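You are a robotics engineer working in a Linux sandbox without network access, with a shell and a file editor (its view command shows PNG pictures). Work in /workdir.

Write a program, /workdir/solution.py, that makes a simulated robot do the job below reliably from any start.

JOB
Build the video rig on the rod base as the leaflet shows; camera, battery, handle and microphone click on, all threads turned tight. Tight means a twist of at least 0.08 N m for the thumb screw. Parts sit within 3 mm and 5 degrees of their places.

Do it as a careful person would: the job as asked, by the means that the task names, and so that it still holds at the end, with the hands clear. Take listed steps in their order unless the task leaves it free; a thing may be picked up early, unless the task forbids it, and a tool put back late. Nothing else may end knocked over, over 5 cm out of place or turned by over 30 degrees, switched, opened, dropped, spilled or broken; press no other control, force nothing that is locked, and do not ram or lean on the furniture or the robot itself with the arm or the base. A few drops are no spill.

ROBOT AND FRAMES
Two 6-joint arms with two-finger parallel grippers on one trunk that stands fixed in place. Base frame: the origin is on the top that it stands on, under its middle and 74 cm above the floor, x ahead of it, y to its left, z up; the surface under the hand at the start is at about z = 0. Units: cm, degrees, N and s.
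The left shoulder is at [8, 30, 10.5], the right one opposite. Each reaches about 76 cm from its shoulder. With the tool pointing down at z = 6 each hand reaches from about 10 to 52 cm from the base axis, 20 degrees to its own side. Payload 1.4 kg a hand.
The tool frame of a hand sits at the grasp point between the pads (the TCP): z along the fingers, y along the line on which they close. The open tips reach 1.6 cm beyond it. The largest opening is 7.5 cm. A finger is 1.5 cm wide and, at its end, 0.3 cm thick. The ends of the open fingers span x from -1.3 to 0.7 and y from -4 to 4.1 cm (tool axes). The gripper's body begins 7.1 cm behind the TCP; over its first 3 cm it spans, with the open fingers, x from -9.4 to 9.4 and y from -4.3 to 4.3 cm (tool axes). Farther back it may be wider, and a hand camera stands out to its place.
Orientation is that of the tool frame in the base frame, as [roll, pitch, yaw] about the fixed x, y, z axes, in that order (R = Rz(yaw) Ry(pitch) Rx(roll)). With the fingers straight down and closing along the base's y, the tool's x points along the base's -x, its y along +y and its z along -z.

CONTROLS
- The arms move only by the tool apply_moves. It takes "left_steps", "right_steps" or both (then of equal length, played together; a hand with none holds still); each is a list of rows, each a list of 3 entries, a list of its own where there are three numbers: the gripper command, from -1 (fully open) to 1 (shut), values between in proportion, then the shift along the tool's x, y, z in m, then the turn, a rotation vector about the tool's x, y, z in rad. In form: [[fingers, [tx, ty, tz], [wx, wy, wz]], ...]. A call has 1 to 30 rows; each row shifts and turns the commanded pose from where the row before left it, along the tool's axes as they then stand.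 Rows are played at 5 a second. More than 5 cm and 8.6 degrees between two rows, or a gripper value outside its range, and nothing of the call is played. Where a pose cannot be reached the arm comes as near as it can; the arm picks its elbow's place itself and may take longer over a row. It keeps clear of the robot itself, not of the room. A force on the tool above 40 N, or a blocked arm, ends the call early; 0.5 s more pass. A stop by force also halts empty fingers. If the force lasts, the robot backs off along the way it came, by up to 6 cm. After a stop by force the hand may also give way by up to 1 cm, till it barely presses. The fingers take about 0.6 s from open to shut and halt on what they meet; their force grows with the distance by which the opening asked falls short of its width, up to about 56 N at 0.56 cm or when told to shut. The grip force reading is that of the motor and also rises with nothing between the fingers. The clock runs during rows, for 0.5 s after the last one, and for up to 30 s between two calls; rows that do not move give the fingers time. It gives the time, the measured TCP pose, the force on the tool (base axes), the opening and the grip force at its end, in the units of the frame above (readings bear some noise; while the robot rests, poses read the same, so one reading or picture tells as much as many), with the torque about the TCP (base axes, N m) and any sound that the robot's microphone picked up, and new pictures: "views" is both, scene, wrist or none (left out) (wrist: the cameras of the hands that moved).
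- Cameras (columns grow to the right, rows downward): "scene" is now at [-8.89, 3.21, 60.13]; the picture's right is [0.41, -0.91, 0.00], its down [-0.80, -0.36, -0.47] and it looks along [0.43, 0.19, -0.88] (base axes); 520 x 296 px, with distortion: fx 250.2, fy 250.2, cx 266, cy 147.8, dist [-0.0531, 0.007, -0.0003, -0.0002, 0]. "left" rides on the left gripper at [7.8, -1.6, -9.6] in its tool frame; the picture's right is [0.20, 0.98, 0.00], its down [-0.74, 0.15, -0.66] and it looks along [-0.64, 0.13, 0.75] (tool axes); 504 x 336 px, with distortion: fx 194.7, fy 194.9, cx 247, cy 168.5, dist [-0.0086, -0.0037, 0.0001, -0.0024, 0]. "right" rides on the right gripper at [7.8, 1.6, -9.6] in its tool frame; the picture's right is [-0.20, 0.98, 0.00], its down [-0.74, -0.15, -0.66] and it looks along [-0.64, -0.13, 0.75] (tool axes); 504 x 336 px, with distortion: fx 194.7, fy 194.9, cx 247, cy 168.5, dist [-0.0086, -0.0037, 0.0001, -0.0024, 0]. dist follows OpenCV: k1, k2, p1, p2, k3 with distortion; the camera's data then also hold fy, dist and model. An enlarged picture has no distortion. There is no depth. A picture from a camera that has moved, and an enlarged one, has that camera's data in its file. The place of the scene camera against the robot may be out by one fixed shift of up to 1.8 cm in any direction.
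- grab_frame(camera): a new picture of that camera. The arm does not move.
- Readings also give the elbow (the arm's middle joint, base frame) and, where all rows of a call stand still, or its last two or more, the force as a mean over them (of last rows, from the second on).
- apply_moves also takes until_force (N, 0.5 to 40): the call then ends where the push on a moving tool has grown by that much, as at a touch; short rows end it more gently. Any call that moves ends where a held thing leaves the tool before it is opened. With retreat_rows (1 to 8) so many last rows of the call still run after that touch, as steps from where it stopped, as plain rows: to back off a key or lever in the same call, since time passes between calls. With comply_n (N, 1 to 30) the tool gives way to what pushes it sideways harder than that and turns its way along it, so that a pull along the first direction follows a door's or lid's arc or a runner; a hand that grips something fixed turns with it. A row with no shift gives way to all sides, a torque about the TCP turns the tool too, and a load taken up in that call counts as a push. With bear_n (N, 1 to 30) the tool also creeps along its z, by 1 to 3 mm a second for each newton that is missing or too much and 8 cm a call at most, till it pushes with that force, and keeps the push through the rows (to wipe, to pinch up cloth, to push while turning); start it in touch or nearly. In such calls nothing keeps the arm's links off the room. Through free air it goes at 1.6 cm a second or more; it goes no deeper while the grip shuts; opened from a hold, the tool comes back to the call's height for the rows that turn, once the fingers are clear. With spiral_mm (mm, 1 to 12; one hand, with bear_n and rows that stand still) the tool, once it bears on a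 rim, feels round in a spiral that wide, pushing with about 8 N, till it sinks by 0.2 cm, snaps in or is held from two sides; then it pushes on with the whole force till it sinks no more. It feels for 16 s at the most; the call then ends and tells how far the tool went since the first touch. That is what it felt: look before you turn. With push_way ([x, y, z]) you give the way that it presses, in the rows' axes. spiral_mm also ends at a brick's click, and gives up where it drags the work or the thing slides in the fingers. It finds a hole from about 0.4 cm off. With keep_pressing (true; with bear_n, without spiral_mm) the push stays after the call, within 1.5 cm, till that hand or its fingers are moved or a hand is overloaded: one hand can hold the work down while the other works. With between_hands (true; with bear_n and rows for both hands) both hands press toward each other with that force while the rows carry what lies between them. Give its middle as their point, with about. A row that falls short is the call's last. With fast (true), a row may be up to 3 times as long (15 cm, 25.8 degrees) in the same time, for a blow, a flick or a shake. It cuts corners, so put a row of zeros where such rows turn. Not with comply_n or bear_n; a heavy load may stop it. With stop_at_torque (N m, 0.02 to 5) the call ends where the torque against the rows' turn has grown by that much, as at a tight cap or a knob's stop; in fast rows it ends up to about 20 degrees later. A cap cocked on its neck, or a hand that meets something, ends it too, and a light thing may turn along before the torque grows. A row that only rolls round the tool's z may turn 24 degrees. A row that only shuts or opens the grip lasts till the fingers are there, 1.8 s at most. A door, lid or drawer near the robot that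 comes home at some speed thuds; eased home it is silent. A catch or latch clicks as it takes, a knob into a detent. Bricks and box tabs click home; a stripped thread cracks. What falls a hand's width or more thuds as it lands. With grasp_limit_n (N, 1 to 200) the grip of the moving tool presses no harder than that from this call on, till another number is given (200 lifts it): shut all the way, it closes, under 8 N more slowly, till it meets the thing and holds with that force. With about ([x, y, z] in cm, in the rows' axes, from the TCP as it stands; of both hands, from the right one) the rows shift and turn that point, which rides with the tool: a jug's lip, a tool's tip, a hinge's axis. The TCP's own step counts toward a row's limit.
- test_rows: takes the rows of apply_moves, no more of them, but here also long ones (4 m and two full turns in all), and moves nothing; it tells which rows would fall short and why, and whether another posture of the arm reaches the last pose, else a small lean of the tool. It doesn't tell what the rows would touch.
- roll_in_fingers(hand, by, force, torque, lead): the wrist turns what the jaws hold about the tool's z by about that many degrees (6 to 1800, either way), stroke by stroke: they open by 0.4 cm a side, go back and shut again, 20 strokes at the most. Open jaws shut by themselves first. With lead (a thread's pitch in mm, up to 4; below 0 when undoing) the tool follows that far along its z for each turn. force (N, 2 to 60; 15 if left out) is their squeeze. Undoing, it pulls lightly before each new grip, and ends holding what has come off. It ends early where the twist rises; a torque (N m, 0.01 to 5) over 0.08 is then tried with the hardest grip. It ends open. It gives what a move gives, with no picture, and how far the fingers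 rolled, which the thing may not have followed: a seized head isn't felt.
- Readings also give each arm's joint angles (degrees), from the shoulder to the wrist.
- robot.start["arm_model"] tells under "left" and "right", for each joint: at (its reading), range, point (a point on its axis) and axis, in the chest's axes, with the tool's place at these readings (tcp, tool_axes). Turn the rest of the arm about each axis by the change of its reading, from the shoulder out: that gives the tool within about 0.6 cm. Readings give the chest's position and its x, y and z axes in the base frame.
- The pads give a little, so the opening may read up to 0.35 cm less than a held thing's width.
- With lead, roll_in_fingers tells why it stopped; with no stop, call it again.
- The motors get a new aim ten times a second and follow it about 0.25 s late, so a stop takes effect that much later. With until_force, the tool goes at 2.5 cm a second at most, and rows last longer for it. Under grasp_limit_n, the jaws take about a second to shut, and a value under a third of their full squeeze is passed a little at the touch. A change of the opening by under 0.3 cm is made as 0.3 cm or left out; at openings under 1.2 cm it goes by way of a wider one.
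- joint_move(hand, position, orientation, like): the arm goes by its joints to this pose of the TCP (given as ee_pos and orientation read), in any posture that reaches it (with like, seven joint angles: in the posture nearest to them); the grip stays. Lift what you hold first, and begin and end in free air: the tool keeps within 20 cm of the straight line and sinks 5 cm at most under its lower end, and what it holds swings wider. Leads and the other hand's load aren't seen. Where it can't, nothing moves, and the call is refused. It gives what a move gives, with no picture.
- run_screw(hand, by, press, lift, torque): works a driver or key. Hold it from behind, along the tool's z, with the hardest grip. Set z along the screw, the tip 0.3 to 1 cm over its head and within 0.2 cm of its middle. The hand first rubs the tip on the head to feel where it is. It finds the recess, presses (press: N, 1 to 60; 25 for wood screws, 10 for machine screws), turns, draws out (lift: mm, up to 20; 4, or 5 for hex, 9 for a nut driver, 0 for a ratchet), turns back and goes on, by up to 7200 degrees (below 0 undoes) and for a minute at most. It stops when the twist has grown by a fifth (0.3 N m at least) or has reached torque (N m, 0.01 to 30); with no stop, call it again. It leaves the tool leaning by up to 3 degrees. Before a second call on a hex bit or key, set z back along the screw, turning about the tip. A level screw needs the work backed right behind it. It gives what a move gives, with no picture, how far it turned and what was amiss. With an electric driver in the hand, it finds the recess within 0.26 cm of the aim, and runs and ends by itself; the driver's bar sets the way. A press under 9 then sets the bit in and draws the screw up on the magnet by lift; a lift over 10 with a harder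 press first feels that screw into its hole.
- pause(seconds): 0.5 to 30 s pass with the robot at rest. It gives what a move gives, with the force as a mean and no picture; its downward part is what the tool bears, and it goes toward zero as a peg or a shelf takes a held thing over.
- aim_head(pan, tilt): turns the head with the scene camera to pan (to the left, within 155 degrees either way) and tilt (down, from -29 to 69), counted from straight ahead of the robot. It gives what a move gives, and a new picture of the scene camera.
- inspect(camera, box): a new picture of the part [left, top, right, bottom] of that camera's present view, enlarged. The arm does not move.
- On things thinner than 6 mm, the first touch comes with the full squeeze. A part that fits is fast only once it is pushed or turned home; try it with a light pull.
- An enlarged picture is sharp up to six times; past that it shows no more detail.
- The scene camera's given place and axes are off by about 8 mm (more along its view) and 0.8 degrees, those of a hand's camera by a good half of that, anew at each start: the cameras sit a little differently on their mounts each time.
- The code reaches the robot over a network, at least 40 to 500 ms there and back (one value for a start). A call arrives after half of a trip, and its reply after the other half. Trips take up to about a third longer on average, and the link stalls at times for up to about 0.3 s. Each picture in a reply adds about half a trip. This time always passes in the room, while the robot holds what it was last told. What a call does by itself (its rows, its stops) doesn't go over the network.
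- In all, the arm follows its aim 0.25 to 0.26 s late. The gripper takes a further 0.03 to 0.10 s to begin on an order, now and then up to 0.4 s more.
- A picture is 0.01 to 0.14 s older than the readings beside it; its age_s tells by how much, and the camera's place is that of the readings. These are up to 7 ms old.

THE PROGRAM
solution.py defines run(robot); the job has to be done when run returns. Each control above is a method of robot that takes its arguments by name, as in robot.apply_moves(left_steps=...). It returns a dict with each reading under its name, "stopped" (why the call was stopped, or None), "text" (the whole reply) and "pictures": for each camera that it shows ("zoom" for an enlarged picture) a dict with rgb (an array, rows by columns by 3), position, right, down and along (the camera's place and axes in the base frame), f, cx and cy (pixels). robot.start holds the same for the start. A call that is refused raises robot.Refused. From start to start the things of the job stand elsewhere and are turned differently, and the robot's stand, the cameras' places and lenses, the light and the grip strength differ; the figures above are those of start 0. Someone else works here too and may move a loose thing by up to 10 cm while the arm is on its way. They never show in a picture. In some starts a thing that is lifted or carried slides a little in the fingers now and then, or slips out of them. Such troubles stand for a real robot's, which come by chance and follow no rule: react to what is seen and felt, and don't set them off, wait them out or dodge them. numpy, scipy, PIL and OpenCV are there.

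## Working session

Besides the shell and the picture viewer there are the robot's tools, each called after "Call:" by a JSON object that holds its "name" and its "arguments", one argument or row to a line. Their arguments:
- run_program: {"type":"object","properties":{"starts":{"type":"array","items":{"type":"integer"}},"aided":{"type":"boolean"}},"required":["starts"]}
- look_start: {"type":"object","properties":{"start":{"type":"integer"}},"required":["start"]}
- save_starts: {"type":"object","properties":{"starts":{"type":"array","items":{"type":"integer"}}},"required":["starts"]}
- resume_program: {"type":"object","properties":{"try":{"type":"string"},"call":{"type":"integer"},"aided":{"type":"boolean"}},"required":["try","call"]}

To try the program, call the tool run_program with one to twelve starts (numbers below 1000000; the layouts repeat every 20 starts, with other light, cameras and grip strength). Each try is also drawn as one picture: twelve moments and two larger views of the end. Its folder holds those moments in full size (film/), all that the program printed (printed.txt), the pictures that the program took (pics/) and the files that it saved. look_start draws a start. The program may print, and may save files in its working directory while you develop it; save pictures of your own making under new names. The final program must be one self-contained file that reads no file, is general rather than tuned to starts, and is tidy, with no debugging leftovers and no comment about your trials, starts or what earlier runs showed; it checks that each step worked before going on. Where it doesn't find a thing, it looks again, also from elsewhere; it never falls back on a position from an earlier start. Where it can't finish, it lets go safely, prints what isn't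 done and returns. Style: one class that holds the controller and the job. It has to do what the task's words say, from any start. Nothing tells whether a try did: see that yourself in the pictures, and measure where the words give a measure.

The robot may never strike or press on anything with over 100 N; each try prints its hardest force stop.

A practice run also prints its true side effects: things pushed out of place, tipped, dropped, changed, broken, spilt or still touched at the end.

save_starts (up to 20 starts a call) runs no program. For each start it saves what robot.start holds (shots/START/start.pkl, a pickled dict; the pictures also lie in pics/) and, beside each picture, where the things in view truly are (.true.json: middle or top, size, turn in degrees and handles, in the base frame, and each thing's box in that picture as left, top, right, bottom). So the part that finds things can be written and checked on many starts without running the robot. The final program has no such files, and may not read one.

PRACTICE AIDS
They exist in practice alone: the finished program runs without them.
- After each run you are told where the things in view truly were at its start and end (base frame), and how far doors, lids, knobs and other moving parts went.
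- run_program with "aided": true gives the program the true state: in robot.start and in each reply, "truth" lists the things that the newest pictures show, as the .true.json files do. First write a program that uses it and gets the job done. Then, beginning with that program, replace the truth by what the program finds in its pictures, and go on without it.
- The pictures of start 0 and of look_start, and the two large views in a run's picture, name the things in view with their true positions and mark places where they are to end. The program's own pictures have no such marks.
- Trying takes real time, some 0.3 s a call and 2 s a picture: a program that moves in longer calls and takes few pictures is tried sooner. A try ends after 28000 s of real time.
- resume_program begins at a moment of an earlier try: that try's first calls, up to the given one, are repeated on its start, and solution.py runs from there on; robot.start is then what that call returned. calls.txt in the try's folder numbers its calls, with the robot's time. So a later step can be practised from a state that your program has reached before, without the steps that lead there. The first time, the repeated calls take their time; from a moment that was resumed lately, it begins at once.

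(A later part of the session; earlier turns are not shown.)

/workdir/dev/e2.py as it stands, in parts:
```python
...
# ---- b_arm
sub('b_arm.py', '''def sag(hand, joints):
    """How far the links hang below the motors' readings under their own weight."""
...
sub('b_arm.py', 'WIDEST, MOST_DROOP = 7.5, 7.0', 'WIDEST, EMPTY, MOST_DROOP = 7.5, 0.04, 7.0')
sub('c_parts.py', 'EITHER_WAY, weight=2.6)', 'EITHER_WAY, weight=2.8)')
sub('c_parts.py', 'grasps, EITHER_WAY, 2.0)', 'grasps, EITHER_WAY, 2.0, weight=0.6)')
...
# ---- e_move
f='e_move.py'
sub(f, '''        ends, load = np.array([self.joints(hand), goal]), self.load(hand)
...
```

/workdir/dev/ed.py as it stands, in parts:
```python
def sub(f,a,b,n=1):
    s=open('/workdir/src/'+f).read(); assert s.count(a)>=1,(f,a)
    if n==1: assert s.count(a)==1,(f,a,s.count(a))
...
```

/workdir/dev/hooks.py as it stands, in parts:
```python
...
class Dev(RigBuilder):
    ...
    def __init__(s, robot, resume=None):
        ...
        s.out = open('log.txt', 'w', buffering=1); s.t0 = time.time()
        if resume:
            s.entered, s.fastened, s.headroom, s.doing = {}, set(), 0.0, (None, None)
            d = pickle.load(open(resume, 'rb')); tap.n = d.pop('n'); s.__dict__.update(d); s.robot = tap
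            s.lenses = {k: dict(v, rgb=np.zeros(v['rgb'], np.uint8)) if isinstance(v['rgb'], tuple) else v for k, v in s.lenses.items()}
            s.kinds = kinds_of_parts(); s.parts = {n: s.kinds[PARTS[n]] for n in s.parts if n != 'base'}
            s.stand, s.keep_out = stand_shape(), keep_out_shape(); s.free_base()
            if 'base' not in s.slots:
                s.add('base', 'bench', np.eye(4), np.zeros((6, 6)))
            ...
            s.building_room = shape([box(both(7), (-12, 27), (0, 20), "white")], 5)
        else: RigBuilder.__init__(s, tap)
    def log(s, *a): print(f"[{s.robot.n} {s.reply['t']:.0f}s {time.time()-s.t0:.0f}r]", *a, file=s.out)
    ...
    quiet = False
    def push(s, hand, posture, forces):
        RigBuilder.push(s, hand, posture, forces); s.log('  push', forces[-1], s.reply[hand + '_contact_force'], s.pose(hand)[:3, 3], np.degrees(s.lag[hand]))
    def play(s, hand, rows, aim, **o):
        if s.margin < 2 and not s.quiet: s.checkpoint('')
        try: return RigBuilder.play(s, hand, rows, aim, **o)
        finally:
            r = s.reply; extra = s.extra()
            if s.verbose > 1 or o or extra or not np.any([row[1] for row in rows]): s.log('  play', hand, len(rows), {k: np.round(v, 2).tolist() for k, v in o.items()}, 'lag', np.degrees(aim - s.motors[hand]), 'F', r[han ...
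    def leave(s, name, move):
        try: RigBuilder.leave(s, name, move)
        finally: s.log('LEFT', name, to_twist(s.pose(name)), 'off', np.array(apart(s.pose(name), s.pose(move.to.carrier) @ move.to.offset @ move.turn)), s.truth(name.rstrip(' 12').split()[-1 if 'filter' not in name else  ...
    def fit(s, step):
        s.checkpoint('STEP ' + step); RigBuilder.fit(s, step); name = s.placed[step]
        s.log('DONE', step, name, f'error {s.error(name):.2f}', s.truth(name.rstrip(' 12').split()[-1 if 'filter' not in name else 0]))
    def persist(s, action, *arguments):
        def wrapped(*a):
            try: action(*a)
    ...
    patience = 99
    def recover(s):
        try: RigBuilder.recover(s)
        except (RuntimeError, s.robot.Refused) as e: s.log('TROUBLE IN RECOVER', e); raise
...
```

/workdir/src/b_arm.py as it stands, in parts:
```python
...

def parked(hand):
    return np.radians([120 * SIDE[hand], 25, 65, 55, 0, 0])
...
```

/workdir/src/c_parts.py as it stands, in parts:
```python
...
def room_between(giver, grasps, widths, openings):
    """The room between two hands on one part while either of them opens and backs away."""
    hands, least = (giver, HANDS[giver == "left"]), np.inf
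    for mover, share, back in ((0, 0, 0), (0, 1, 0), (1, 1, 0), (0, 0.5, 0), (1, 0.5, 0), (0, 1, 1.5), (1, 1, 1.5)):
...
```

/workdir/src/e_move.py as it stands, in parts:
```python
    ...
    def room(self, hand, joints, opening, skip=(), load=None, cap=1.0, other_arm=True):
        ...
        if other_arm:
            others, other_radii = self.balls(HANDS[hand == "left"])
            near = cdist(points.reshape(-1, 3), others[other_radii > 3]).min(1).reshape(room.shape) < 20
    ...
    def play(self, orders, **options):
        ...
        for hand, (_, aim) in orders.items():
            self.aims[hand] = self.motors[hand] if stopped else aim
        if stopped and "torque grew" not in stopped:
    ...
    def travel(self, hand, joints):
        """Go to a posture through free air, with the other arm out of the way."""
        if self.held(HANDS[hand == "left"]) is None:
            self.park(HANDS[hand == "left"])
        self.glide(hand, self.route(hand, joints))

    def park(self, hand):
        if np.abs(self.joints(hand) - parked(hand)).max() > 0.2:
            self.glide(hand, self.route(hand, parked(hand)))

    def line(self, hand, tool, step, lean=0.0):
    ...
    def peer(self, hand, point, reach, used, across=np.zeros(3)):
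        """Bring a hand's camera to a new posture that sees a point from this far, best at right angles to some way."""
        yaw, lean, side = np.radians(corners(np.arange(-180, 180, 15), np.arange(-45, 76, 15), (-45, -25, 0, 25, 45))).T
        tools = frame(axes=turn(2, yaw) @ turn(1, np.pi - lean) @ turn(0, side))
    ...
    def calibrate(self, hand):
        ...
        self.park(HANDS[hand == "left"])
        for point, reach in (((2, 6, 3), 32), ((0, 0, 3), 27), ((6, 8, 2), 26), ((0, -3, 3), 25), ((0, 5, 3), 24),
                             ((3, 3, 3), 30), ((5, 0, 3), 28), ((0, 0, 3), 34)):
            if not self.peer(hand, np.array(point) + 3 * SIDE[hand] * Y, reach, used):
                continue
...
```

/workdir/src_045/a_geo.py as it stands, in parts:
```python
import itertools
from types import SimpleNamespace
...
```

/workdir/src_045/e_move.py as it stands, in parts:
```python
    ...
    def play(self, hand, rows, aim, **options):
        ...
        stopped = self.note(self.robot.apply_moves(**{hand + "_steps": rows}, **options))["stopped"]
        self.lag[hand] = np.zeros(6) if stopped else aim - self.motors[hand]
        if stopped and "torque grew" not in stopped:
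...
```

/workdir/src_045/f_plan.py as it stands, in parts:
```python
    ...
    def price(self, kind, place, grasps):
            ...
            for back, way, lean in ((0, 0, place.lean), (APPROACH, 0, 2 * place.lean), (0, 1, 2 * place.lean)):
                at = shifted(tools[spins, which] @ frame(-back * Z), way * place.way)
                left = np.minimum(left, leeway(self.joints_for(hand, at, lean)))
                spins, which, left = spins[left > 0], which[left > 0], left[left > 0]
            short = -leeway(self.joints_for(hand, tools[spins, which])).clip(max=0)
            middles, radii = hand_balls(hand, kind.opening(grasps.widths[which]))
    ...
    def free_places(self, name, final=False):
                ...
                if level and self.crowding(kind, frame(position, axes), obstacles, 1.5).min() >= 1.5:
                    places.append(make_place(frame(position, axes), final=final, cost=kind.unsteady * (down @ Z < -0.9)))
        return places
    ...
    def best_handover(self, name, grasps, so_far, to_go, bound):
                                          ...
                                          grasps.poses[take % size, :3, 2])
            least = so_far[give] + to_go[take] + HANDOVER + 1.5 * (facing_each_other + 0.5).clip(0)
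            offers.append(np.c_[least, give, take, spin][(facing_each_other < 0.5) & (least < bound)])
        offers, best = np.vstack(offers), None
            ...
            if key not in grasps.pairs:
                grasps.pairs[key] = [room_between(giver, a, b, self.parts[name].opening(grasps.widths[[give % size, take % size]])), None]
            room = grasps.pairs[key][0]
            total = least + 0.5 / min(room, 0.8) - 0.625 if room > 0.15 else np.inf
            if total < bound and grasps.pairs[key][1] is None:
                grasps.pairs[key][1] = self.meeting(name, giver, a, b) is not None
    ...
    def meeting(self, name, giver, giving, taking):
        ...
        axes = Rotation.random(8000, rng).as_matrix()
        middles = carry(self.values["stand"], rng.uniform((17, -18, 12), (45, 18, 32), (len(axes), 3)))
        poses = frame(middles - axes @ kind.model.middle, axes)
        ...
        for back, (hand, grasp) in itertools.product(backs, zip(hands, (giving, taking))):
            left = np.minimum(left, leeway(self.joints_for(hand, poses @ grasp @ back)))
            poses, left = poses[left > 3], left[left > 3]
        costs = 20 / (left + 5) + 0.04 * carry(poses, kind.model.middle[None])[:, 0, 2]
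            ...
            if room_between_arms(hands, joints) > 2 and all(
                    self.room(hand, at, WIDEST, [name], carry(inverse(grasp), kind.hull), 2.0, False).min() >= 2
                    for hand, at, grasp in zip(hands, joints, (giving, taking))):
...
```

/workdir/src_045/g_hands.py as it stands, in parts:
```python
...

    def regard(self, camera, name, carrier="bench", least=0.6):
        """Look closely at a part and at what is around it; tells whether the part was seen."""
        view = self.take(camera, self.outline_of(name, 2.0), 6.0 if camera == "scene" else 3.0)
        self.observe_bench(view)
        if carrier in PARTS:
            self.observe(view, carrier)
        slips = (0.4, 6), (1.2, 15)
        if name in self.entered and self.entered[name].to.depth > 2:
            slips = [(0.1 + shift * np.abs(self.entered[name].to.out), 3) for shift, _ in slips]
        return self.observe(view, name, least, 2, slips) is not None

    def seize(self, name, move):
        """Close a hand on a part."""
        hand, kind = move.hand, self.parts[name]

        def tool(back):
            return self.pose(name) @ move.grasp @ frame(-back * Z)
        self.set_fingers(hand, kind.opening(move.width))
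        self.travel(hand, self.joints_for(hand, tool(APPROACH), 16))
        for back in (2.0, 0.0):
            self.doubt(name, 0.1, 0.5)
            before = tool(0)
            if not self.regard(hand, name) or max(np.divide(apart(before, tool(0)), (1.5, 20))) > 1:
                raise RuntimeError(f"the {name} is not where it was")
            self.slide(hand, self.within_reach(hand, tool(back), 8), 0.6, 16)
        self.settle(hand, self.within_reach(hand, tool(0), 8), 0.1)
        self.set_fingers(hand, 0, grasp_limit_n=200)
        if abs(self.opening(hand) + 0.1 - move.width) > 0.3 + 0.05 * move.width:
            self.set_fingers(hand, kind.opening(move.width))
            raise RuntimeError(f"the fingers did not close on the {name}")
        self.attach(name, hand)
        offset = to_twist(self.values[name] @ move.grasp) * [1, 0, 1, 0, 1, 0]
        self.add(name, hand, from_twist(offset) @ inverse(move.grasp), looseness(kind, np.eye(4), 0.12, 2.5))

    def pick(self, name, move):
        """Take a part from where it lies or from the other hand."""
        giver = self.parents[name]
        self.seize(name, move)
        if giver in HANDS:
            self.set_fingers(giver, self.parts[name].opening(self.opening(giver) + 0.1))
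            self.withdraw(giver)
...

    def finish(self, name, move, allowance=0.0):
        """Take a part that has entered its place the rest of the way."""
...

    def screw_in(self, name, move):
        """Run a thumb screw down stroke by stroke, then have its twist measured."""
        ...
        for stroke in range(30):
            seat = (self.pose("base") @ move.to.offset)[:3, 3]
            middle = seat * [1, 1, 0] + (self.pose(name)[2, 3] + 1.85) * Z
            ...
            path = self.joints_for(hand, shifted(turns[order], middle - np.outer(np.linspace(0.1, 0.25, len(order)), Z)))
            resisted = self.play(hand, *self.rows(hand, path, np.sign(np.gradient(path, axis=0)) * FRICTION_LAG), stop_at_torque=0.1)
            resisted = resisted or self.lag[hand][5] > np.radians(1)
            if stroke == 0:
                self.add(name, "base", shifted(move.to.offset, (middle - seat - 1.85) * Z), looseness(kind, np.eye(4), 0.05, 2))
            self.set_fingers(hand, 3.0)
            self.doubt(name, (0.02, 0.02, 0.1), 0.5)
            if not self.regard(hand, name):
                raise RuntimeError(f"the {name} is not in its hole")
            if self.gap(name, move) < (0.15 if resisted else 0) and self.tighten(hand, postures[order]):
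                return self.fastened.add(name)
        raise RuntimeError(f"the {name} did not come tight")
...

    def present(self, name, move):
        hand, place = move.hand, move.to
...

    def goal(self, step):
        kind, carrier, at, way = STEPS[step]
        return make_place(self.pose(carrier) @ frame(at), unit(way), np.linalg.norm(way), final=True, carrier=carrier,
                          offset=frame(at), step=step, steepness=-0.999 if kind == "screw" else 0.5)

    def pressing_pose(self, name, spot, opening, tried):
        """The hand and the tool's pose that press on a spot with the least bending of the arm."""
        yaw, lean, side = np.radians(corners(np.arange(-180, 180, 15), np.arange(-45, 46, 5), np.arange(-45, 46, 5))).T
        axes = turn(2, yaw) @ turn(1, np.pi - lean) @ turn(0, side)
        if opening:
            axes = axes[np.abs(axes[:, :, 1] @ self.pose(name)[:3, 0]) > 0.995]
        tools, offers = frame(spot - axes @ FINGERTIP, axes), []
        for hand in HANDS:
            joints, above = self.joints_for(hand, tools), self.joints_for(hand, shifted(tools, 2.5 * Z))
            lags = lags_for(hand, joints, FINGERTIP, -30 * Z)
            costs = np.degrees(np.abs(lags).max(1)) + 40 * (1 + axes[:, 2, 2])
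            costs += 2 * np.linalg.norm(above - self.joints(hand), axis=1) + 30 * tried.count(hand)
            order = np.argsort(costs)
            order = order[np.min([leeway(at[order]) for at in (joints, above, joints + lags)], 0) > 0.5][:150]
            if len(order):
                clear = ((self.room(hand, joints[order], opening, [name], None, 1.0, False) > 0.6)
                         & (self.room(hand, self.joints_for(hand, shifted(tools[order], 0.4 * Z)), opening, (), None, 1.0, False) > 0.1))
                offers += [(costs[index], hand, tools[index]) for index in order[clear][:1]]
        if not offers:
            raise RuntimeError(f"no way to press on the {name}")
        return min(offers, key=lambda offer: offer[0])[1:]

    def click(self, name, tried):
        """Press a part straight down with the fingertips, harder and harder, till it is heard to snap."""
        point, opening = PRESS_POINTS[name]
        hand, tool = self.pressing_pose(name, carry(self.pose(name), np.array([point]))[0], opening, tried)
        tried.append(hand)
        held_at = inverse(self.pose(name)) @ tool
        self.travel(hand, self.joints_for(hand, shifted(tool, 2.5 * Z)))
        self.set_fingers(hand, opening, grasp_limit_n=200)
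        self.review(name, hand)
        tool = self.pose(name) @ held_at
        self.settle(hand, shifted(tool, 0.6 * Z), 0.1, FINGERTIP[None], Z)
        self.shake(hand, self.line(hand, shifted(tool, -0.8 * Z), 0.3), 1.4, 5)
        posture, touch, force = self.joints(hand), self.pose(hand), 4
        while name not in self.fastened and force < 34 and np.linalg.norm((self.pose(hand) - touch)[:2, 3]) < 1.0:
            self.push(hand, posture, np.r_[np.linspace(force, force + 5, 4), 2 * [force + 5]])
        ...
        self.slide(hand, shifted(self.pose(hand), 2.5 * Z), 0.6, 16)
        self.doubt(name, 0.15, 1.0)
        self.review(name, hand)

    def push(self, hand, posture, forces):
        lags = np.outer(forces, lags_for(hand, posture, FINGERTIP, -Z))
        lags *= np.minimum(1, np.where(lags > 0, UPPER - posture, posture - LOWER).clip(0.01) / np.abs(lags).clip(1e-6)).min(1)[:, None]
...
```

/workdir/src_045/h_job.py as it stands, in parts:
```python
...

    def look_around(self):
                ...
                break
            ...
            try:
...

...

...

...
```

```bash
cd /workdir/dev; cat > e3.py <<'E'
from ed import sub
f='e_move.py'
sub(f, '''(((2, 6, 3), 32), ((0, 0, 3), 27), ((6, 8, 2), 26), ((0, -3, 3), 25), ((0, 5, 3), 24),
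                             ((3, 3, 3), 30), ((5, 0, 3), 28), ((0, 0, 3), 34)):
            if not self.peer(hand, np.array(point) + 3 * SIDE[hand] * Y, reach, used):''',
'''(((2, 6), 30), ((0, 0), 25), ((6, 8), 23), ((0, -3), 23), ((0, 5), 22), ((3, 3), 28), ((5, 0), 26), ((0, 0), 32)):
            if not self.peer(hand, np.r_[point, 5] + 3 * SIDE[hand] * Y, reach, used):''')
sub(f, '''        self.park(HANDS[hand == "left"])
        for point''', '''        for point''')
sub(f, '''        yaw, lean, side = np.radians(corners(np.arange(-180, 180, 15), np.arange(-45, 76, 15), (-45''',
 '''        self.clear_for(hand)
        yaw, lean, side = np.radians(corners(np.arange(-180, 180, 15), np.arange(-45, 76, 15), (-45''')
sub(f, '''        if self.held(HANDS[hand == "left"]) is None:
            self.park(HANDS[hand == "left"])
        self.glide(hand, self.route(hand, joints))

    def park(self, hand):
        if np.abs(self.joints(hand) - parked(hand)).max() > 0.2:
            self.glide(hand, self.route(hand, parked(hand)))
''', '''        self.park(other_hand(hand))
        self.glide(hand, self.route(hand, joints))

    def idle(self, hand):
        """Whether a hand is empty but still out over the work."""
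        return self.held(hand) is None and np.abs(self.joints(hand) - parked(hand)).max() > 0.2

    def park(self, *hands):
        for hand in filter(self.idle, hands):
            self.glide(hand, self.route(hand, parked(hand)))
''')
sub(f, 'self.clear_for(hand)', 'self.park(other_hand(hand))')
sub(f, 'HANDS[hand == "left"]', 'other_hand(hand)', 0)
sub('b_arm.py', '''def parked(hand):''', '''def other_hand(hand):
    return HANDS[hand == "left"]


def parked(hand):''')
sub('c_parts.py', 'HANDS[giver == "left"]', 'other_hand(giver)')

f='f_plan.py'
sub(f, '''                at = shifted(tools[spins, which] @ frame(-back * Z), way * place.way)
                left = np.minimum(left, leeway(self.joints_for(hand, at, lean)))
''', '''                at = shifted(tools[spins, which] @ frame(-back * Z), way * place.way)
                middles = carry(inverse(grasps.poses[which]), kind.model.middle[None])[:, 0]
                left = np.minimum(left, leeway_under(hand, self.joints_for(hand, at, lean), middles, 0 if back else kind.weight))
''')
sub(f, '''                    places.append(make_place(frame(position, axes), final=final, cost=kind.unsteady * (down @ Z < -0.9)))''',
 '''                    cost = kind.unsteady * (down @ Z < -0.9) + 1.5 * (floor_height(spot) == 0)
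                    places.append(make_place(frame(position, axes), final=final, cost=cost))''')
sub(f, '''            least = so_far[give] + to_go[take] + HANDOVER + 1.5 * (facing_each_other + 0.5).clip(0)
''', '''            least = so_far[give] + to_go[take] + HANDOVER + 2 * self.fumbles.count(name) + 1.5 * (facing_each_other + 0.5).clip(0)
''')
sub(f, '''                grasps.pairs[key] = [room_between(giver, a, b, self.parts[name].opening(grasps.widths[[give % size, take % size]])), None]
            room = grasps.pairs[key][0]
            total = least + 0.5 / min(room, 0.8) - 0.625 if room > 0.15 else np.inf
''', '''                widths = grasps.widths[[give % size, take % size]]
                grasps.pairs[key] = [room_between(giver, (a, b), widths, self.parts[name].opening(widths)), None]
            room = grasps.pairs[key][0]
            total = least + 0.5 / min(room, 0.8) - 0.625 if room > 0.25 else np.inf
''')
sub(f, 'HANDS[giver == "left"]', 'other_hand(giver)')
sub(f, '(17, -18, 12), (45, 18, 32)', '(17, -18, 15), (45, 18, 33)')
sub(f, '''            left = np.minimum(left, leeway(self.joints_for(hand, poses @ grasp @ back)))
''', '''            joints = self.joints_for(hand, poses @ grasp @ back)
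            left = np.minimum(left, leeway_under(hand, joints, self.middle(name, inverse(grasp)), kind.weight))
''')
sub(f, 'carry(inverse(grasp), kind.hull), 2.0, False).min() >= 2', 'carry(inverse(grasp), kind.hull), 3.5, False).min() >= 3.5')

f='g_hands.py'
s=open('/workdir/src/'+f).read()
a=s.index('    def regard(self'); b=s.index('    def finish(self')
s=s[:a]+'''    def regard(self, camera, name, carrier="bench", least=0.6):
        """Look closely at a part and at what is around it; tells whether the part was seen."""
        view = self.take(camera, self.outline_of(name, 2.0), 6.0 if camera == "scene" else 3.0)
        self.observe_bench(view)
        if carrier in PARTS:
            self.observe(view, carrier)
        slips = [(0.4, 6), (1.2, 15)]
        if self.parents[name] == camera:
            slips.append((2, 40))
        elif self.parents[name] in HANDS:
            slips, least = [], 0.75
        return self.observe(view, name, least, 2, slips) is not None

    def review(self, name, hand, carrier="bench"):
        """Look at a part and its place with both cameras; tells whether the part was seen."""
        self.observe_bench(self.take(hand))
        return any([self.regard(camera, name, carrier) for camera in (hand, "scene")])

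    def confirm(self, name):
        """Look at a part with the free hands' cameras, from several sides if need be; tells whether it was seen."""
        middle, used = self.middle(name), []
        for hand in sorted(2 * HANDS, key=lambda hand: SIDE[hand] * (self.values["stand"][1, 3] - middle[1])):
            if self.held(hand) is None and self.peer(hand, middle, 23, used) and self.regard(hand, name, self.parents[name], 0.7):
                return True
        self.park(*HANDS)
        return self.regard("scene", name, self.parents[name], 0.75)

    def seize(self, name, move):
        """Close a hand on a part."""
        hand, kind = move.hand, self.parts[name]

        def tool(back):
            return self.pose(name) @ move.grasp @ frame(-back * Z)
        self.set_fingers(hand, kind.opening(move.width))
        self.travel(hand, self.joints_for(hand, tool(APPROACH), 16))
        for back in (2.0, 0.0):
            self.doubt(name, 0.1, 0.5)
            before = tool(0)
            if not self.regard(hand, name) or max(np.divide(apart(before, tool(0)), (1.5, 20))) > 1:
                raise RuntimeError(f"the {name} is not where it was")
            self.slide(hand, self.within_reach(hand, tool(back), 8), 0.6, 16)
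        self.settle(hand, self.within_reach(hand, tool(0), 8), 0.1)
        self.set_fingers(hand, 0, grasp_limit_n=200)
        if self.opening(hand) < EMPTY or abs(self.opening(hand) + 0.1 - move.width) > 0.3 + 0.05 * move.width:
            self.set_fingers(hand, kind.opening(move.width))
            raise RuntimeError(f"the fingers did not close on the {name}")
        self.attach(name, hand)
        offset = to_twist(self.values[name] @ move.grasp) * [1, 0, 1, 0, 1, 0]
        self.add(name, hand, from_twist(offset) @ inverse(move.grasp), looseness(kind, np.eye(4), 0.12, 2.5))

    def pick(self, name, move):
        """Take a part from where it lies or from the other hand."""
        giver = self.parents[name]
        self.seize(name, move)
        if giver in HANDS:
            self.relax(*HANDS)
            self.set_fingers(giver, self.parts[name].opening(self.opening(giver) + 0.1))
            self.withdraw(giver)
        else:
            self.relax(move.hand)
            self.slide(move.hand, shifted(self.pose(move.hand), 3.5 * Z), 0.6, 16)
        self.doubt(name, 0.1, 1.5)
        for camera in (move.hand, giver if giver in HANDS else "scene"):
            self.regard(camera, name)

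    def withdraw(self, hand):
        self.slide(hand, self.pose(hand) @ frame(-APPROACH * Z), 0.8, 16)

    def hand_over(self, name, move):
        """Hold a part out and take it with the other hand."""
        giver = self.parents[name]
        self.travel(giver, self.meeting(name, giver, inverse(self.values[name]), move.grasp))
        self.doubt(name, 0.15, 2.5)
        for camera in (giver, "scene"):
            self.regard(camera, name)
        self.pick(name, move)

    def short_of(self, place, gap):
        """The pose of a part that is so many cm short of a place."""
        return self.pose(place.carrier) @ shifted(place.offset, gap * place.out)

    def gap(self, name, place):
        """How many cm a part is short of a place."""
        return (self.middle(name, self.relation(name, place.carrier)[0]) - self.middle(name, place.offset)) @ place.out

    def tool_at(self, name, place, gap, aside=np.zeros(3)):
        return shifted(self.short_of(place, gap), aside) @ inverse(self.values[name])

    def front(self, name, place):
        """The points of a part that go first into a place."""
        points = self.model(name).points
        ahead = points @ (place.out @ place.offset[:3, :3])
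        return points[ahead < ahead.min() + 0.3]

    def line_up(self, name, place, gap, tolerance, aside=np.zeros(3)):
        """Bring the front of a held part right before its opening."""
        self.settle(self.parents[name], self.tool_at(name, place, place.depth + gap, aside), tolerance,
                    carry(self.values[name], self.front(name, place)), place.out)

    def advance(self, name, place, gap, step, aside=np.zeros(3)):
        """Ease a held part toward its place, and give the gap that is left."""
        hand = self.parents[name]
        self.shake(hand, self.line(hand, self.tool_at(name, place, gap, aside), step), 1.4, 5)
        return self.gap(name, place)

    def present(self, name, place):
        """Carry a part to just before its place and see how it lies in the fingers."""
        hand = self.parents[name]
        self.travel(hand, self.joints_for(hand, self.tool_at(name, place, place.depth + 1.5)))
        self.doubt(name, 0.15, 2.5)
        self.review(name, hand, place.carrier)
        self.line_up(name, place, 0.7, 1.0)
        if not self.review(name, hand, place.carrier) and place.depth:
            raise RuntimeError(f"the {name} is not to be seen in the fingers")

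    def look_across(self, name, place):
        """Have the other hand's camera look at a part and its opening from the side."""
        hand = self.parents[name]
        point = carry(self.pose(name), self.front(name, place)).mean(0)
        if self.peer(other_hand(hand), point, 23, [], unit(point - self.pose(hand + " camera")[:3, 3])):
            self.observe_bench(self.take(other_hand(hand)))
            self.regard(other_hand(hand), name, place.carrier)
            self.park(other_hand(hand))

    def enter(self, name, place):
        """Ease the front of a held part into its opening; where it catches, look again and try beside that."""
        hand, first = self.parents[name], unit(np.cross(place.out, X))
        for attempt, radius in enumerate(3 * [0] + 3 * [0.13] + 3 * [0.2]):
            angle = np.radians(120 * attempt + 60 * (attempt // 6))
            aside = radius * (np.cos(angle) * first + np.sin(angle) * np.cross(place.out, first))
            self.line_up(name, place, 0.35, 0.06, aside)
            if self.advance(name, place, place.depth - 0.65, 0.2, aside) < place.depth - min(0.3, place.depth / 4):
                return
            self.relax(hand)
            self.doubt(name, 0.05, 1.5)
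            self.review(name, hand, place.carrier)
            self.slide(hand, self.tool_at(name, place, place.depth + 0.5), 0.4)
            if attempt in (1, 4):
                self.doubt(name, 0.1, 1.0)
                self.look_across(name, place)
                self.review(name, hand, place.carrier)
        raise RuntimeError(f"the {name} did not go in")

    def put(self, name, move):
        """Set a held part down at a place, or fit it there."""
        self.relabel(name, move.turn)
        move.grasp = move.turn @ move.grasp
        self.present(name, move.to)
        if move.to.depth:
            self.enter(name, move.to)
        if move.to.step:
            self.entered[name] = move
        self.finish(name, move.to)
        self.leave(name, move)

'''+'''    def finish(self, name, place, allowance=0.0):
        """Take a part that has entered its place the rest of the way."""
        kind = PARTS[name] if place.step else None
        if kind == "screw":
            return self.screw_in(name, place)
        if place.depth > 2:
            self.deepen(name, place)
        if kind in ("support", "hood"):
            aim = allowance
            for _ in range(5):
                self.advance(name, place, aim, 0.4)
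                self.doubt(name, 0.03, 0.3)
                self.regard(self.parents[name], name)
                if abs(self.gap(name, place) - allowance) < 0.07:
                    break
                aim = np.clip(aim - self.gap(name, place) + allowance, allowance - 1, allowance + 1)
        else:
            self.advance(name, place, -0.8 if kind == "rod" else -0.3 if place.depth else -0.45, 0.5)

    def deepen(self, name, place):
        """Feed a part in bit by bit; where it sticks, ease off and see how it lies."""
        hand = self.parents[name]
        if PARTS[name] in ("green", "orange"):
            self.set_fingers(hand, 0, grasp_limit_n=6)
        for _ in range(12):
            aim = max(self.gap(name, place) - 1.3, 0)
            if self.advance(name, place, aim, 0.4) > aim + 0.6:
                self.relax(hand)
                self.doubt(name, 0.1, 2.0)
                self.review(name, hand, place.carrier)
                self.advance(name, place, min(self.gap(name, place) + 0.5, place.depth - 0.6), 0.3)
            elif aim < 0.4:
                return
        raise RuntimeError(f"the {name} sticks")

    def release(self, name, place):
        """Take it that a part now rests at a place, where it may have sunk in."""
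        gap = min(self.gap(name, place), 0.2 if place.out[2] else np.inf)
        pose = shifted(place.offset, gap * place.out)
        play = (0.04 + 0.2 * place.out, 0.7) if place.depth > 2 else (0.15, 2.5)
        self.add(name, place.carrier, pose, looseness(self.parts[name], pose, *play))

    def leave(self, name, move):
        """Let go of a part at its place and see where it has come to rest."""
        hand = move.hand
        if self.held(hand):
            self.release(name, move.to)
            self.relax(hand)
            self.set_fingers(hand, 0, grasp_limit_n=3)
            self.set_fingers(hand, self.parts[name].opening(move.width))
        self.withdraw(hand)
        if not self.review(name, hand, move.to.carrier):
            raise RuntimeError(f"the {name} did not stay where it was put")
        if not move.to.depth:
            self.ground(name)

    # ------------------------------------------------------------ fastening

'''+s[s.index('    def screw_in(self'):s.index('    def present(self')]+s[s.index('    def pressing_pose(self'):]
open('/workdir/src/'+f,'w').write(s)
sub(f, '''    def screw_in(self, name, move):''', '''    def screw_in(self, name, place):''')
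sub(f, 'hand, kind = move.hand, self.parts[name]\n        turns', 'hand, kind = self.parents[name], self.parts[name]\n        turns')
sub(f, 'seat = (self.pose("base") @ move.to.offset)[:3, 3]', 'seat = self.short_of(place, 0)[:3, 3]')
sub(f, '''            resisted = self.play(hand, *self.rows(hand, path, np.sign(np.gradient(path, axis=0)) * FRICTION_LAG), stop_at_torque=0.1)
            resisted = resisted or self.lag[hand][5] > np.radians(1)
''', '''            rows = self.rows(hand, path, np.sign(np.gradient(path, axis=0)) * FRICTION_LAG)
            resisted = self.play({hand: rows}, stop_at_torque=0.1) or self.lag(hand)[5] > np.radians(1)
''')
sub(f, 'shifted(move.to.offset, (middle - seat - 1.85) * Z)', 'shifted(place.offset, (middle - seat - 1.85) * Z)')
sub(f, 'self.doubt(name, (0.02, 0.02, 0.1), 0.5)', 'self.doubt(name, 0.1, 2.5)')
sub(f, '''self.gap(name, move) < (0.15 if resisted else 0) and self.tighten(hand, postures[order]):
                return self.fastened.add(name)''', '''self.gap(name, place) < (0.15 if resisted else 0) and self.tighten(hand, postures[order]):
                return self.tight.add(name)''')
sub(f, 'self.lag[hand] = np.zeros(6)', 'self.aims[hand] = self.motors[hand]')
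sub(f, 'lags_for(hand, joints, FINGERTIP, -30 * Z)', 'lags_for(hand, joints, 30)')
sub(f, 'lags_for(hand, posture, FINGERTIP, -Z)', 'lags_for(hand, posture, 1)')
sub(f, 'self.play(hand, *self.rows(hand, np.array(len(forces) * [posture]), lags))', 'self.play({hand: self.rows(hand, np.array(len(forces) * [posture]), lags)})')
sub(f, 'while name not in self.fastened and force', 'while not self.clicked(name) and force')
sub(f, '''    def click(self, name, tried):''', '''    def clicked(self, name):
        """Whether as many snaps have been heard as there are parts that click on, up to this one."""
        return self.snaps > list(PRESS_POINTS).index(name)

    def click(self, name, tried):''')

f='h_job.py'
s=open('/workdir/src/'+f).read()
a=s.index('    def look_around(self'); b=s.index('    def bring(self')
s=s[:a]+'''    def look_around(self):
        """Look from above with the hands' cameras for the parts that are still missing."""
        spots = np.array([(14, 2), (14, 26), (14, -22), (-3, -22), (-3, 28), (8, 44), (8, -36), (-12, 2), (2, 12), (2, -10)])
        for name in set(self.missing()) & set(self.last_seen):
            spots = spots[np.argsort(np.linalg.norm(spots - self.last_seen[name][:2], axis=1))]
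        for x, y in spots + self.rng.uniform(-2, 2, spots.shape):
            hand = "left" if y > self.values["stand"][1, 3] else "right"
            if not self.missing() or any(map(self.held, HANDS)):
                break
            self.headroom = 10.0
            try:
                seen = self.peer(hand, np.array([x, y, 1.0]), 30, [])
            finally:
                self.headroom = 0.0
            if seen:
                view = self.take(hand)
                self.observe_bench(view)
                self.search([view], self.missing())

    def survey(self):
        """Check that the loose parts still lie where they were, and find those that do not."""
        self.park(*HANDS)
        views = self.tiles()
        for view in views:
            self.observe_bench(view, [(0.4, 3), (3, 12)])
        for name in self.loose():
            if self.shows("scene", name) > 0.5 and not any(self.match(view, name, 0.8) for view in views):
                self.doubt(name, 0.1, 1.0)
                if not self.regard("scene", name, least=0.75):
                    self.forget(name)
        self.search(views, self.missing())
        if self.last_seen:
            self.look_around()
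            self.last_seen = {}

'''+s[b:]
a=s.index('    def fetch(self'); 
s=s[:a]+'''    def goal(self, step):
        kind, carrier, at, way = STEPS[step]
        return make_place(frame(at), unit(way), np.linalg.norm(way), self.pose(carrier), final=True, carrier=carrier,
                          step=step, steepness=-0.999 if kind == "screw" else 0.5)

    def fetch(self, step):
        """Bring the handiest part for a step to its place, after clearing what is in its way."""
        def spares():
            return [name for name in self.parts if PARTS.get(name) == STEPS[step][0] and name not in self.entered]
        for name in filter(None, map(self.held, HANDS)):
            if name not in spares() or self.in_the_way(name, self.goal(step)):
                self.set_aside(name)
        if not spares():
            self.look_around()
        for attempt in range(7):
            names = [name for name in spares() if self.parents[name] in HANDS] or spares()
            if not names:
                raise RuntimeError(f"the {step} was not found")
            goal = self.goal(step)
            plans = {name: self.plan(name, [goal]) for name in names}
            name = min(names, key=lambda name: plans[name][0].total if plans[name] else np.inf)
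            blockers = self.in_the_way(name, goal)
            if plans[name] and not blockers:
                return self.bring(name, [goal])
            if self.parents[name] in HANDS:
                self.set_aside(name)
            elif attempt == 0 and not blockers:
                self.verify(name)
            else:
                near = self.neighbours(name, goal)
                blockers = blockers or [other for other in near if self.plan(name, [goal], [other])][:1]
                other = next((other for other in blockers + near if self.plan(other, self.free_places(other, final=True))), None)
                if other is None:
                    break
                self.set_aside(other)
        raise RuntimeError(f"no way to bring the {step} to its place")

    def verify(self, name):
        """Make sure where a part lies, or give it up as lost."""
        self.doubt(name, 0.2, 3)
        if not self.confirm(name):
            self.forget(name)
        elif name not in self.entered:
            self.ground(name)
        elif self.gap(name, self.entered[name].to) > self.entered[name].to.depth + 0.2:
            del self.entered[name]

    def error(self, name):
        """How far a part is from its place, as a share of what is allowed."""
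        axis, pose, goal = self.parts[name].axis, self.pose(name), self.short_of(self.entered[name].to, 0)
        angle = apart(pose, goal)[1] if axis is None else np.degrees(np.linalg.norm((pose - goal)[:3, axis]))
        return max(np.linalg.norm(self.middle(name) - self.middle(name, goal)) / 0.3, angle / 5)

    def adjust(self, name):
        """Take hold of a part that is in its opening again, till it sits where it should."""
        move, allowance = self.entered[name], 0.0
        for _ in range(4):
            if self.parents[name] not in HANDS:
                if self.error(name) < 0.7 and (PARTS[name] != "screw" or name in self.tight):
                    return
                self.doing = name, move
                self.seize(name, move)
            self.finish(name, move.to, allowance)
            self.leave(name, move)
            allowance = np.clip(allowance - 0.7 * self.gap(name, move.to), -0.5, 0.5)
        if self.error(name) > 1:
            raise RuntimeError(f"the {name} does not sit in its place")

    def click_on(self, name):
        """Press a part that stands on its seat till it has snapped in."""
        move, tried = self.entered[name], []
        if self.parents[name] in HANDS:
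            self.finish(name, move.to)
            self.leave(name, move)
        while not self.clicked(name):
            if len(tried) == 3 and self.gap(name, move.to) < 0.08 and self.error(name) < 0.7:
                self.snaps = list(PRESS_POINTS).index(name) + 1
            elif len(tried) == 3 or self.error(name) > 2:
                del self.entered[name]
                raise RuntimeError(f"the {name} did not click on")
            else:
                self.click(name, tried)

    def fit(self, step):
        """Do one step of the leaflet, or what is left of it."""
        def begun():
            return next((name for name, move in self.entered.items() if move.to.step == step), None)
        if begun() is None:
            self.survey()
            self.fetch(step)
        name = begun()
        if name in PRESS_POINTS:
            self.click_on(name)
        else:
            self.adjust(name)
        self.placed[step], self.doing = name, (None, None)

    def blame(self, name, move):
        """Make the grasp that was in use, and those like it, dearer for later plans."""
        distance, angle = apart(self.parts[name].spins[:, None] @ move.grasp, self.parts[name].grasps)
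        self.mishaps[name] = self.mishaps.get(name, 0) + 1.2 * np.any((distance < 1.5) & (angle < 17), 0)
        if self.parents[name] == other_hand(move.hand):
            self.fumbles.append(name)

    def check_hold(self, hand, move):
        """Grip again; a part that is gone may have dropped into its place, or else is lost."""
        name = self.held(hand)
        self.set_fingers(hand, 0, grasp_limit_n=200)
        if self.opening(hand) > EMPTY:
            self.doubt(name, 0.3, 5)
            self.review(name, hand)
        elif move.to and move.to.step and apart(self.pose(name), self.short_of(move.to, 0))[0] < move.to.depth + 2:
            self.entered[name] = move
            self.release(name, move.to)
        else:
            self.forget(name)

    def recover(self, start_over):
        """After a mishap, stop pushing, get clear, and see where the part in question is."""
        name, move = self.doing
        if name in self.parts:
            self.blame(name, move)
        for hand in filter(self.held, HANDS):
            self.check_hold(hand, move)
        self.relax(*HANDS)
        for hand in filter(self.idle, HANDS):
            self.set_fingers(hand, min(self.opening(hand) + 1.0, WIDEST))
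            with contextlib.suppress(RuntimeError):
                self.withdraw(hand)
        if name in self.parts and self.parents[name] not in HANDS:
            self.verify(name)
        elif name in self.parts and start_over and (name not in self.entered or move.to.depth > 2):
            if self.entered.pop(name, None):
                self.advance(name, move.to, move.to.depth + 1.5, 0.4)
            self.set_aside(name)

    def persist(self, action, *arguments):
        """Try something a few times, recovering in between; tells whether it worked."""
        for attempt in range(9):
            try:
                if attempt:
                    self.recover(attempt % 2 == 0)
                action(*arguments)
                return True
            except (RuntimeError, self.robot.Refused) as trouble:
                print(f"Trouble: {trouble}.")
        return False

    def look_over(self):
        """See the parts that are only slid on once more, and take up the steps of those that have shifted again."""
        self.park(*HANDS)
        for name in ("hood", "green filter", "orange filter"):
            self.verify(name)
            if name not in self.entered or self.error(name) > 0.8:
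                self.placed.pop(name, None)

    def stand_down(self):
        """Set down what the hands hold and take them clear."""
        for name in filter(None, map(self.held, HANDS)):
            if name in self.entered:
                self.leave(name, self.entered[name])
            else:
                self.set_aside(name)
        self.park(*HANDS)

    def steps_left(self):
        return [step for step in STEPS if step not in self.placed]

    def build(self):
        going = self.persist(self.prepare)
        for last in (False, False, True):
            going = going and self.steps_left() and all(self.persist(self.fit, step) for step in self.steps_left())
            if going and not last:
                self.persist(self.look_over)
        self.persist(self.stand_down)
        print("Not done: " + ", ".join(self.steps_left()) + "." if self.steps_left() else "The rig is built.")


def run(robot):
    RigBuilder(robot).build()
'''
open('/workdir/src/'+f,'w').write(s)
sub('a_geo.py', 'import itertools', 'import contextlib\nimport itertools')
E
python3 e3.py; grep -n "self.lag\[\|fastened\|move.turn" ../src/*.py; cat t25.py; cat build.py
```

```text
../src/g_hands.py:149:        self.relabel(name, move.turn)
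../src/g_hands.py:150:        move.grasp = move.turn @ move.grasp
# offline test of the job's planning and routing with ideal motions
from core import *
import os,pickle,time,glob,sys
np.set_printoptions(suppress=True,linewidth=170,precision=2)
db=pickle.load(open('db.pkl','rb'))
class Fake:
    class Refused(Exception): pass
    def __init__(s,n): s.start=pickle.load(open(f'/workdir/shots/{n}/start.pkl','rb'))
KN={'mic':'microphone','slide':'orange'}
lean=lambda T:int(np.degrees(np.arccos(-T[2,2].clip(-1,1))))
class Ideal(RigBuilder):
    def joints(s,h): return s.q[h]
    def opening(s,h): return s.w[h]
    def drive(s,h,path): s.q[h]=path[-1]
    def shake(s,h,path,*a): s.q[h]=path[-1]
    def settle(s,h,tool,*a): s.q[h]=s.joints_for(h,tool)
    def relax(s,h): pass
    def regard(s,*a,**k): return True
    def review(s,*a,**k): return True
    def survey(s):
        for h in HANDS:
            if s.held(h) is None: s.park(h)
    def look_around(s): pass
    def set_fingers(s,h,w,**k):
        s.grip[h]=1 if w==0 else 0
        s.w[h]=w if w else s.doing[1].width-.1
    def seize(s,name,move):
        s.txt+=f' {name[:3]}{name[-1] if name[-1] in "12" else ""}:{move.hand[0]}{"H" if s.parents[name] in HANDS else ""}{lean(s.pose(name)@move.grasp)}';RigBuilder.seize(s,name,move)
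    def screw_in(s,name,move):
        s.advance(name,move,0,1);s.fastened.add(name)
    def advance(s,name,move,gap,*a): return RigBuilder.advance(s,name,move,max(gap,0),*a)
    def put(s,name,move):
        s.txt+='>'+('' if move.to.step else 'S' if move.to.depth else 'A' if move.to.final else 'T')+str(lean(move.to.pose@move.turn@move.grasp));RigBuilder.put(s,name,move)
    def push(s,*a): s.fastened.add(s.doing[0]);s.q[a[0]]=a[1]
    def persist(s,action,*a):
        def wrapped(*a):
            try: action(*a)
            except RuntimeError as e:
                import traceback;s.txt+=f' !!{e} {[f.name for f in traceback.extract_tb(e.__traceback__)][-4:-1]}'
                raise
        return RigBuilder.persist(s,wrapped,*a)
def make(sid):
    ds=[d for d in db if d['id']==sid]
    j=Ideal.__new__(Ideal);j.q={h:parked(h) for h in HANDS};j.w={h:7.5 for h in HANDS};j.txt='';j.__init__(Fake(3));j.values['stand']=frame(-ds[0]['b']);j.margin=1.5
    j.free_base()
    for d in ds:
        k=KN.get(d['kind'],d['kind'])
        if k=='orange': continue
        n=[n for n in j.missing() if PARTS[n]==k][0];j.add(n,'bench',d['pose'],spread(.1,1));j.parts[n]=j.kinds[k];j.ground(n)
    for k in ('green','orange'): j.add(k+' filter','bench',SEATS[k][0],GIVE);j.parts[k+' filter']=j.kinds[k]
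    return j,ds
if __name__=='__main__':
  import io,contextlib
  for sid in sorted({d['id'] for d in db}):
    if sys.argv[1:] and sid[9:] not in sys.argv[1:]: continue
    j,ds=make(sid);t=time.time();miss=j.missing()
    for step in STEPS:
        if not any(PARTS[n]==STEPS[step][0] for n in j.loose()):
            if step=='hood':j.add('hood','base',frame(STEPS[step][2]),GIVE);j.parts['hood']=j.kinds['hood'];j.entered['hood']=SimpleNamespace(to=j.goal(step),turn=np.eye(4));j.placed[step]='hood'
            continue
        with contextlib.redirect_stdout(io.StringIO()):
            if not j.persist(j.fit,step): j.txt+=' FAILED';break
    print('==',sid,ds[0]['b'][:2],miss,j.txt[:900],f'[{time.time()-t:.0f}s]',flush=True)
import sys,glob
s=''.join(open(f).read() for f in sorted(glob.glob('/workdir/src/[a-z]_*.py')))
open('/workdir/dev/core.py','w').write(s)
if sys.argv[1:]==['final']: open('/workdir/solution.py','w').write(s)
elif sys.argv[1:]: open('/workdir/solution.py','w').write(s+'\n\n'+open('/workdir/dev/hooks.py').read()+'\n'+open('/workdir/dev/'+sys.argv[1]).read())
```

```bash
cd /workdir/dev; cat > e4.py <<'E'
from ed import sub
f='g_hands.py'
sub(f, '''        if carrier in PARTS:
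            self.observe(view, carrier)
''', '''        if carrier in PARTS and carrier in self.parts:
            self.doubt(carrier, 0.02, 0.1)
            self.observe(view, carrier, slips=[(0.4, 3)])
''')
sub(f, '''        self.review(name, hand)
        tool = self.pose(name) @ held_at''', '''        self.review(name, hand, self.parents[name])
        tool = self.pose(name) @ held_at''')
sub(f, '''        self.doubt(name, 0.15, 1.0)
        self.review(name, hand)
''', '''        self.doubt(name, 0.15, 1.0)
        if not self.review(name, hand, self.parents[name]) and not self.clicked(name):
            raise RuntimeError(f"the {name} did not stay on its seat")
''')
f='h_job.py'
sub(f, '''            self.headroom = 10.0
            try:''', '''            self.park(other_hand(hand))
            self.headroom = 10.0
            try:''')
sub(f, '''        if not spares():
            self.look_around()''', '''        if not spares():
            self.park(*HANDS)
            self.look_around()''')
sub(f, '''            self.verify(name)
            if name not in self.entered or''', '''            if name in self.parts:
                self.verify(name)
            if name not in self.entered or''')
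E
python3 e4.py; python3 - <<'E'
import re
s=open('/workdir/dev/hooks.py').read()
a=s.index("        if resume:"); b=s.index("        else: RigBuilder.__init__")
s=s[:a]+'''        if resume:
            d = pickle.load(open(resume, 'rb')); tap.n = d.pop('n'); s.__dict__.update(d); s.robot = tap
            s.lenses = {k: dict(v, rgb=np.zeros(v['rgb'], np.uint8)) if isinstance(v['rgb'], tuple) else v for k, v in s.lenses.items()}
            s.kinds = kinds_of_parts(); s.parts = {n: s.kinds[PARTS[n]] for n in s.parts if n != 'base'}
            s.stand, s.keep_out = stand_shape(), keep_out_shape(); s.free_base(); s.troubles = 0
            s.building_room = shape([box(both(7), (-12, 27), (0, 20), "white")], 5)
'''+s[b:]
a=s.index("    def push(s"); b=s.index("    def fit(s")
s=s[:a]+'''    def push(s, hand, posture, forces):
        RigBuilder.push(s, hand, posture, forces); s.log('  push', forces[-1], s.reply[hand + '_contact_force'], s.pose(hand)[:3, 3], np.degrees(s.lag(hand)))
    def play(s, orders, **o):
        if s.margin < 2 and not s.quiet: s.checkpoint('')
        try: return RigBuilder.play(s, orders, **o)
        finally:
            r = s.reply; extra = s.extra()
            for hand, (rows, aim) in orders.items():
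                if s.verbose > 1 or o or extra or not np.any([row[1] for row in rows]): s.log('  play', hand, len(rows), {k: np.round(v, 2).tolist() for k, v in o.items()}, 'lag', np.degrees(s.lag(hand)), 'F', r[hand + '_contact_force'], 'w', r[hand + '_grip_width'], extra)
    def assume_lag(s, hand, lags):
        d = np.degrees(lags - s.lag(hand)); RigBuilder.assume_lag(s, hand, lags)
        if np.abs(d).max() > 1: s.log('  resync', hand, s.held(hand), d)
    def leave(s, name, move):
        try: RigBuilder.leave(s, name, move)
        finally: s.log('LEFT', name, to_twist(s.pose(name)), 'off', np.array(apart(s.pose(name), s.short_of(move.to, 0))), s.truth(name.rstrip(' 12').split()[-1 if 'filter' not in name else 0]))
'''+s[b:]
s=s.replace('''    def recover(s):
        try: RigBuilder.recover(s)''','''    def recover(s, over):
        s.log('RECOVER', over)
        try: RigBuilder.recover(s, over)''')
a=s.index("    def advance(s"); b=s.index("    def settle(s")
s=s[:a]+'''    def advance(s, name, place, gap, *a, **k):
        g = RigBuilder.advance(s, name, place, gap, *a, **k); h = s.parents[name]; e = s.pose(h) @ inverse(s.tool_at(name, place, g))
        s.log(f'  advance to {gap:.2f} got {g:.2f} lag', np.degrees(s.lag(h)), 'F', s.reply[h + '_contact_force'], 'side', (s.pose(h) - s.tool_at(name, place, g))[:3, 3], np.degrees(to_twist(e)[3:])); return g
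    def verify(s, name):
        RigBuilder.verify(s, name); s.log('VERIFY', name, name in s.parts, to_twist(s.pose(name)), f'error {s.error(name):.2f}' if name in s.entered else '', s.truth(name.rstrip(' 12').split()[-1 if 'filter' not in name else 0]))
    def look_across(s, name, place):
        s.log('ACROSS', name); RigBuilder.look_across(s, name, place)
'''+s[b:]
open('/workdir/dev/hooks.py','w').write(s)
s=open('/workdir/dev/t25.py').read()
s=s.replace("def relax(s,h): pass","def relax(s,*h,**k): pass\n    def confirm(s,name): return True")
s=s.replace("def screw_in(s,name,move):\n        s.advance(name,move,0,1);s.fastened.add(name)","def screw_in(s,name,place):\n        s.advance(name,place,0,1);s.tight.add(name)")
s=s.replace("s.fastened.add(s.doing[0]);","s.snaps=list(PRESS_POINTS).index(s.doing[0])+1;")
open('/workdir/dev/t25.py','w').write(s)
E
cat > x5.py <<'E'
def run(robot):
    import io, traceback
    j=Dev(robot);j.patience=14
    try:
        with contextlib.redirect_stdout(j.out): j.build()
    except BaseException: j.log('CRASH', traceback.format_exc()[-900:])
    finally: j.finish_log()
    print('left', j.steps_left()[:1], 'troubles', getattr(j, 'troubles', 0))
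E
python3 build.py; python3 - <<'E'
import pickle
db=pickle.load(open('/workdir/dev/db.pkl','rb')); print(sorted({d['id'] for d in db}))
E
(timeout 550 python3 t25.py 0 1 2 3 > /tmp/a.txt 2>&1 &  timeout 550 python3 t25.py 4 5 6 7 10 14 19 > /tmp/b.txt 2>&1; wait); cat /tmp/a.txt /tmp/b.txt
```

```text
['017_start0', '018_start2', '019_start1', '019_start3', '019_start4', '019_start5', '019_start6', '019_start8', '019_start9']
== 017_start0 [25.  7.] []  rod1:l4>0 rod2:l7>7 thu2:l6 thu2:rH89>S30 thu2:l0>0 thu1:l25 thu1:rH91>S22 thu1:l0>0 len:l27>T30 len:l7>7 cam:r3 cam:lH44>0 hoo:l22>22 gre:l30>30 ora:l30>30 bat:r15>75 han:r43 han:lH90>44 mic:l18 mic:rH86>90 [250s]
== 018_start2 [30.  7.] []  rod2:l6>7 rod1:l7>7 thu2:l14 thu2:rH101>S37 thu2:l0>0 thu1:r27>T30 thu1:r7 thu1:lH66>0 len:l7>7 cam:l46 cam:rH46>52 hoo:l23>22 gre:l30>30 ora:l30>30 bat:r46 bat:lH89>30 han:r27>90 mic:l30 mic:rH96>33 [258s]
== 019_start4 [30.  2.] []  rod1:l7>A7 rod2:l1>15 rod1:l7>7 thu1:r10 thu1:lH66>0 thu2:l14 thu2:rH96>S37 thu2:l0>0 len:l0>0 cam:l33 cam:rH61>T22 cam:l45>45 hoo:r66 hoo:lH65>52 gre:l30>30 ora:l30>30 bat:r8>82 han:r11 han:lH50>37 mic:r45 mic:lH48>33 [264s]
```

```bash
cd /workdir/dev; timeout 570 python3 -m cProfile -o /tmp/p.out t25.py 4; python3 - <<'E'
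import pstats
p=pstats.Stats('/tmp/p.out');p.sort_stats('cumtime');import io,sys
s=io.StringIO();p.stream=s;p.print_stats(22);print('\n'.join(l[:130] for l in s.getvalue().split('\n')[6:]))
E
```

```text
== 019_start4 [30.  2.] []  rod1:l7>A7 rod2:l1>15 rod1:l7>7 thu1:r10 thu1:lH66>0 thu2:l14 thu2:rH96>S37 thu2:l0>0 len:l0>0 cam:l33 cam:rH61>T22 cam:l45>45 hoo:r66 hoo:lH65>52 gre:l30>30 ora:l30>30 bat:r8>82 han:r11 han:lH50>37 mic:r45 mic:lH48>33 [236s]

   ncalls  tottime  percall  cumtime  percall filename:lineno(function)
    413/1    0.011    0.000  251.964  251.964 {built-in method builtins.exec}
        1    0.001    0.001  251.964  251.964 t25.py:1(<module>)
       12    0.000    0.000  235.980   19.665 t25.py:36(persist)
       12    0.000    0.000  235.980   19.665 /workdir/dev/core.py:2307(persist)
       12    0.000    0.000  235.980   19.665 t25.py:37(wrapped)
       12    0.001    0.000  235.980   19.665 /workdir/dev/core.py:2254(fit)
       12    0.015    0.001  227.409   18.951 /workdir/dev/core.py:2175(fetch)
       53    0.052    0.001  186.226    3.514 /workdir/dev/core.py:1660(plan)
       60    0.167    0.003  142.636    2.377 /workdir/dev/core.py:1682(cheapest)
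       13    0.015    0.001  142.414   10.955 /workdir/dev/core.py:2149(bring)
     1950   27.605    0.014  114.633    0.059 /workdir/dev/core.py:1380(room)
       99    0.178    0.002   71.535    0.723 /workdir/dev/core.py:1610(check_room)
      118    2.861    0.024   70.595    0.598 /workdir/dev/core.py:1724(best_handover)
      723    3.668    0.005   60.037    0.083 /workdir/dev/core.py:1754(meeting)
       65    0.030    0.000   46.070    0.709 /workdir/dev/core.py:1407(route)
    13433    1.542    0.000   45.788    0.003 /workdir/dev/core.py:573(leeway_under)
    37443   24.228    0.001   44.420    0.001 /workdir/dev/core.py:214(gaps)
       46    0.002    0.000   41.372    0.899 /workdir/dev/core.py:1498(travel)
     1042    0.034    0.000   40.696    0.039 /workdir/dev/core.py:1414(room)
      912    0.092    0.000   40.201    0.044 /workdir/dev/core.py:1419(free)
   432927   38.984    0.000   38.984    0.000 {method 'reduce' of 'numpy.ufunc' objects}
     1353    4.870    0.004   38.877    0.029 /workdir/dev/core.py:1591(price)
```

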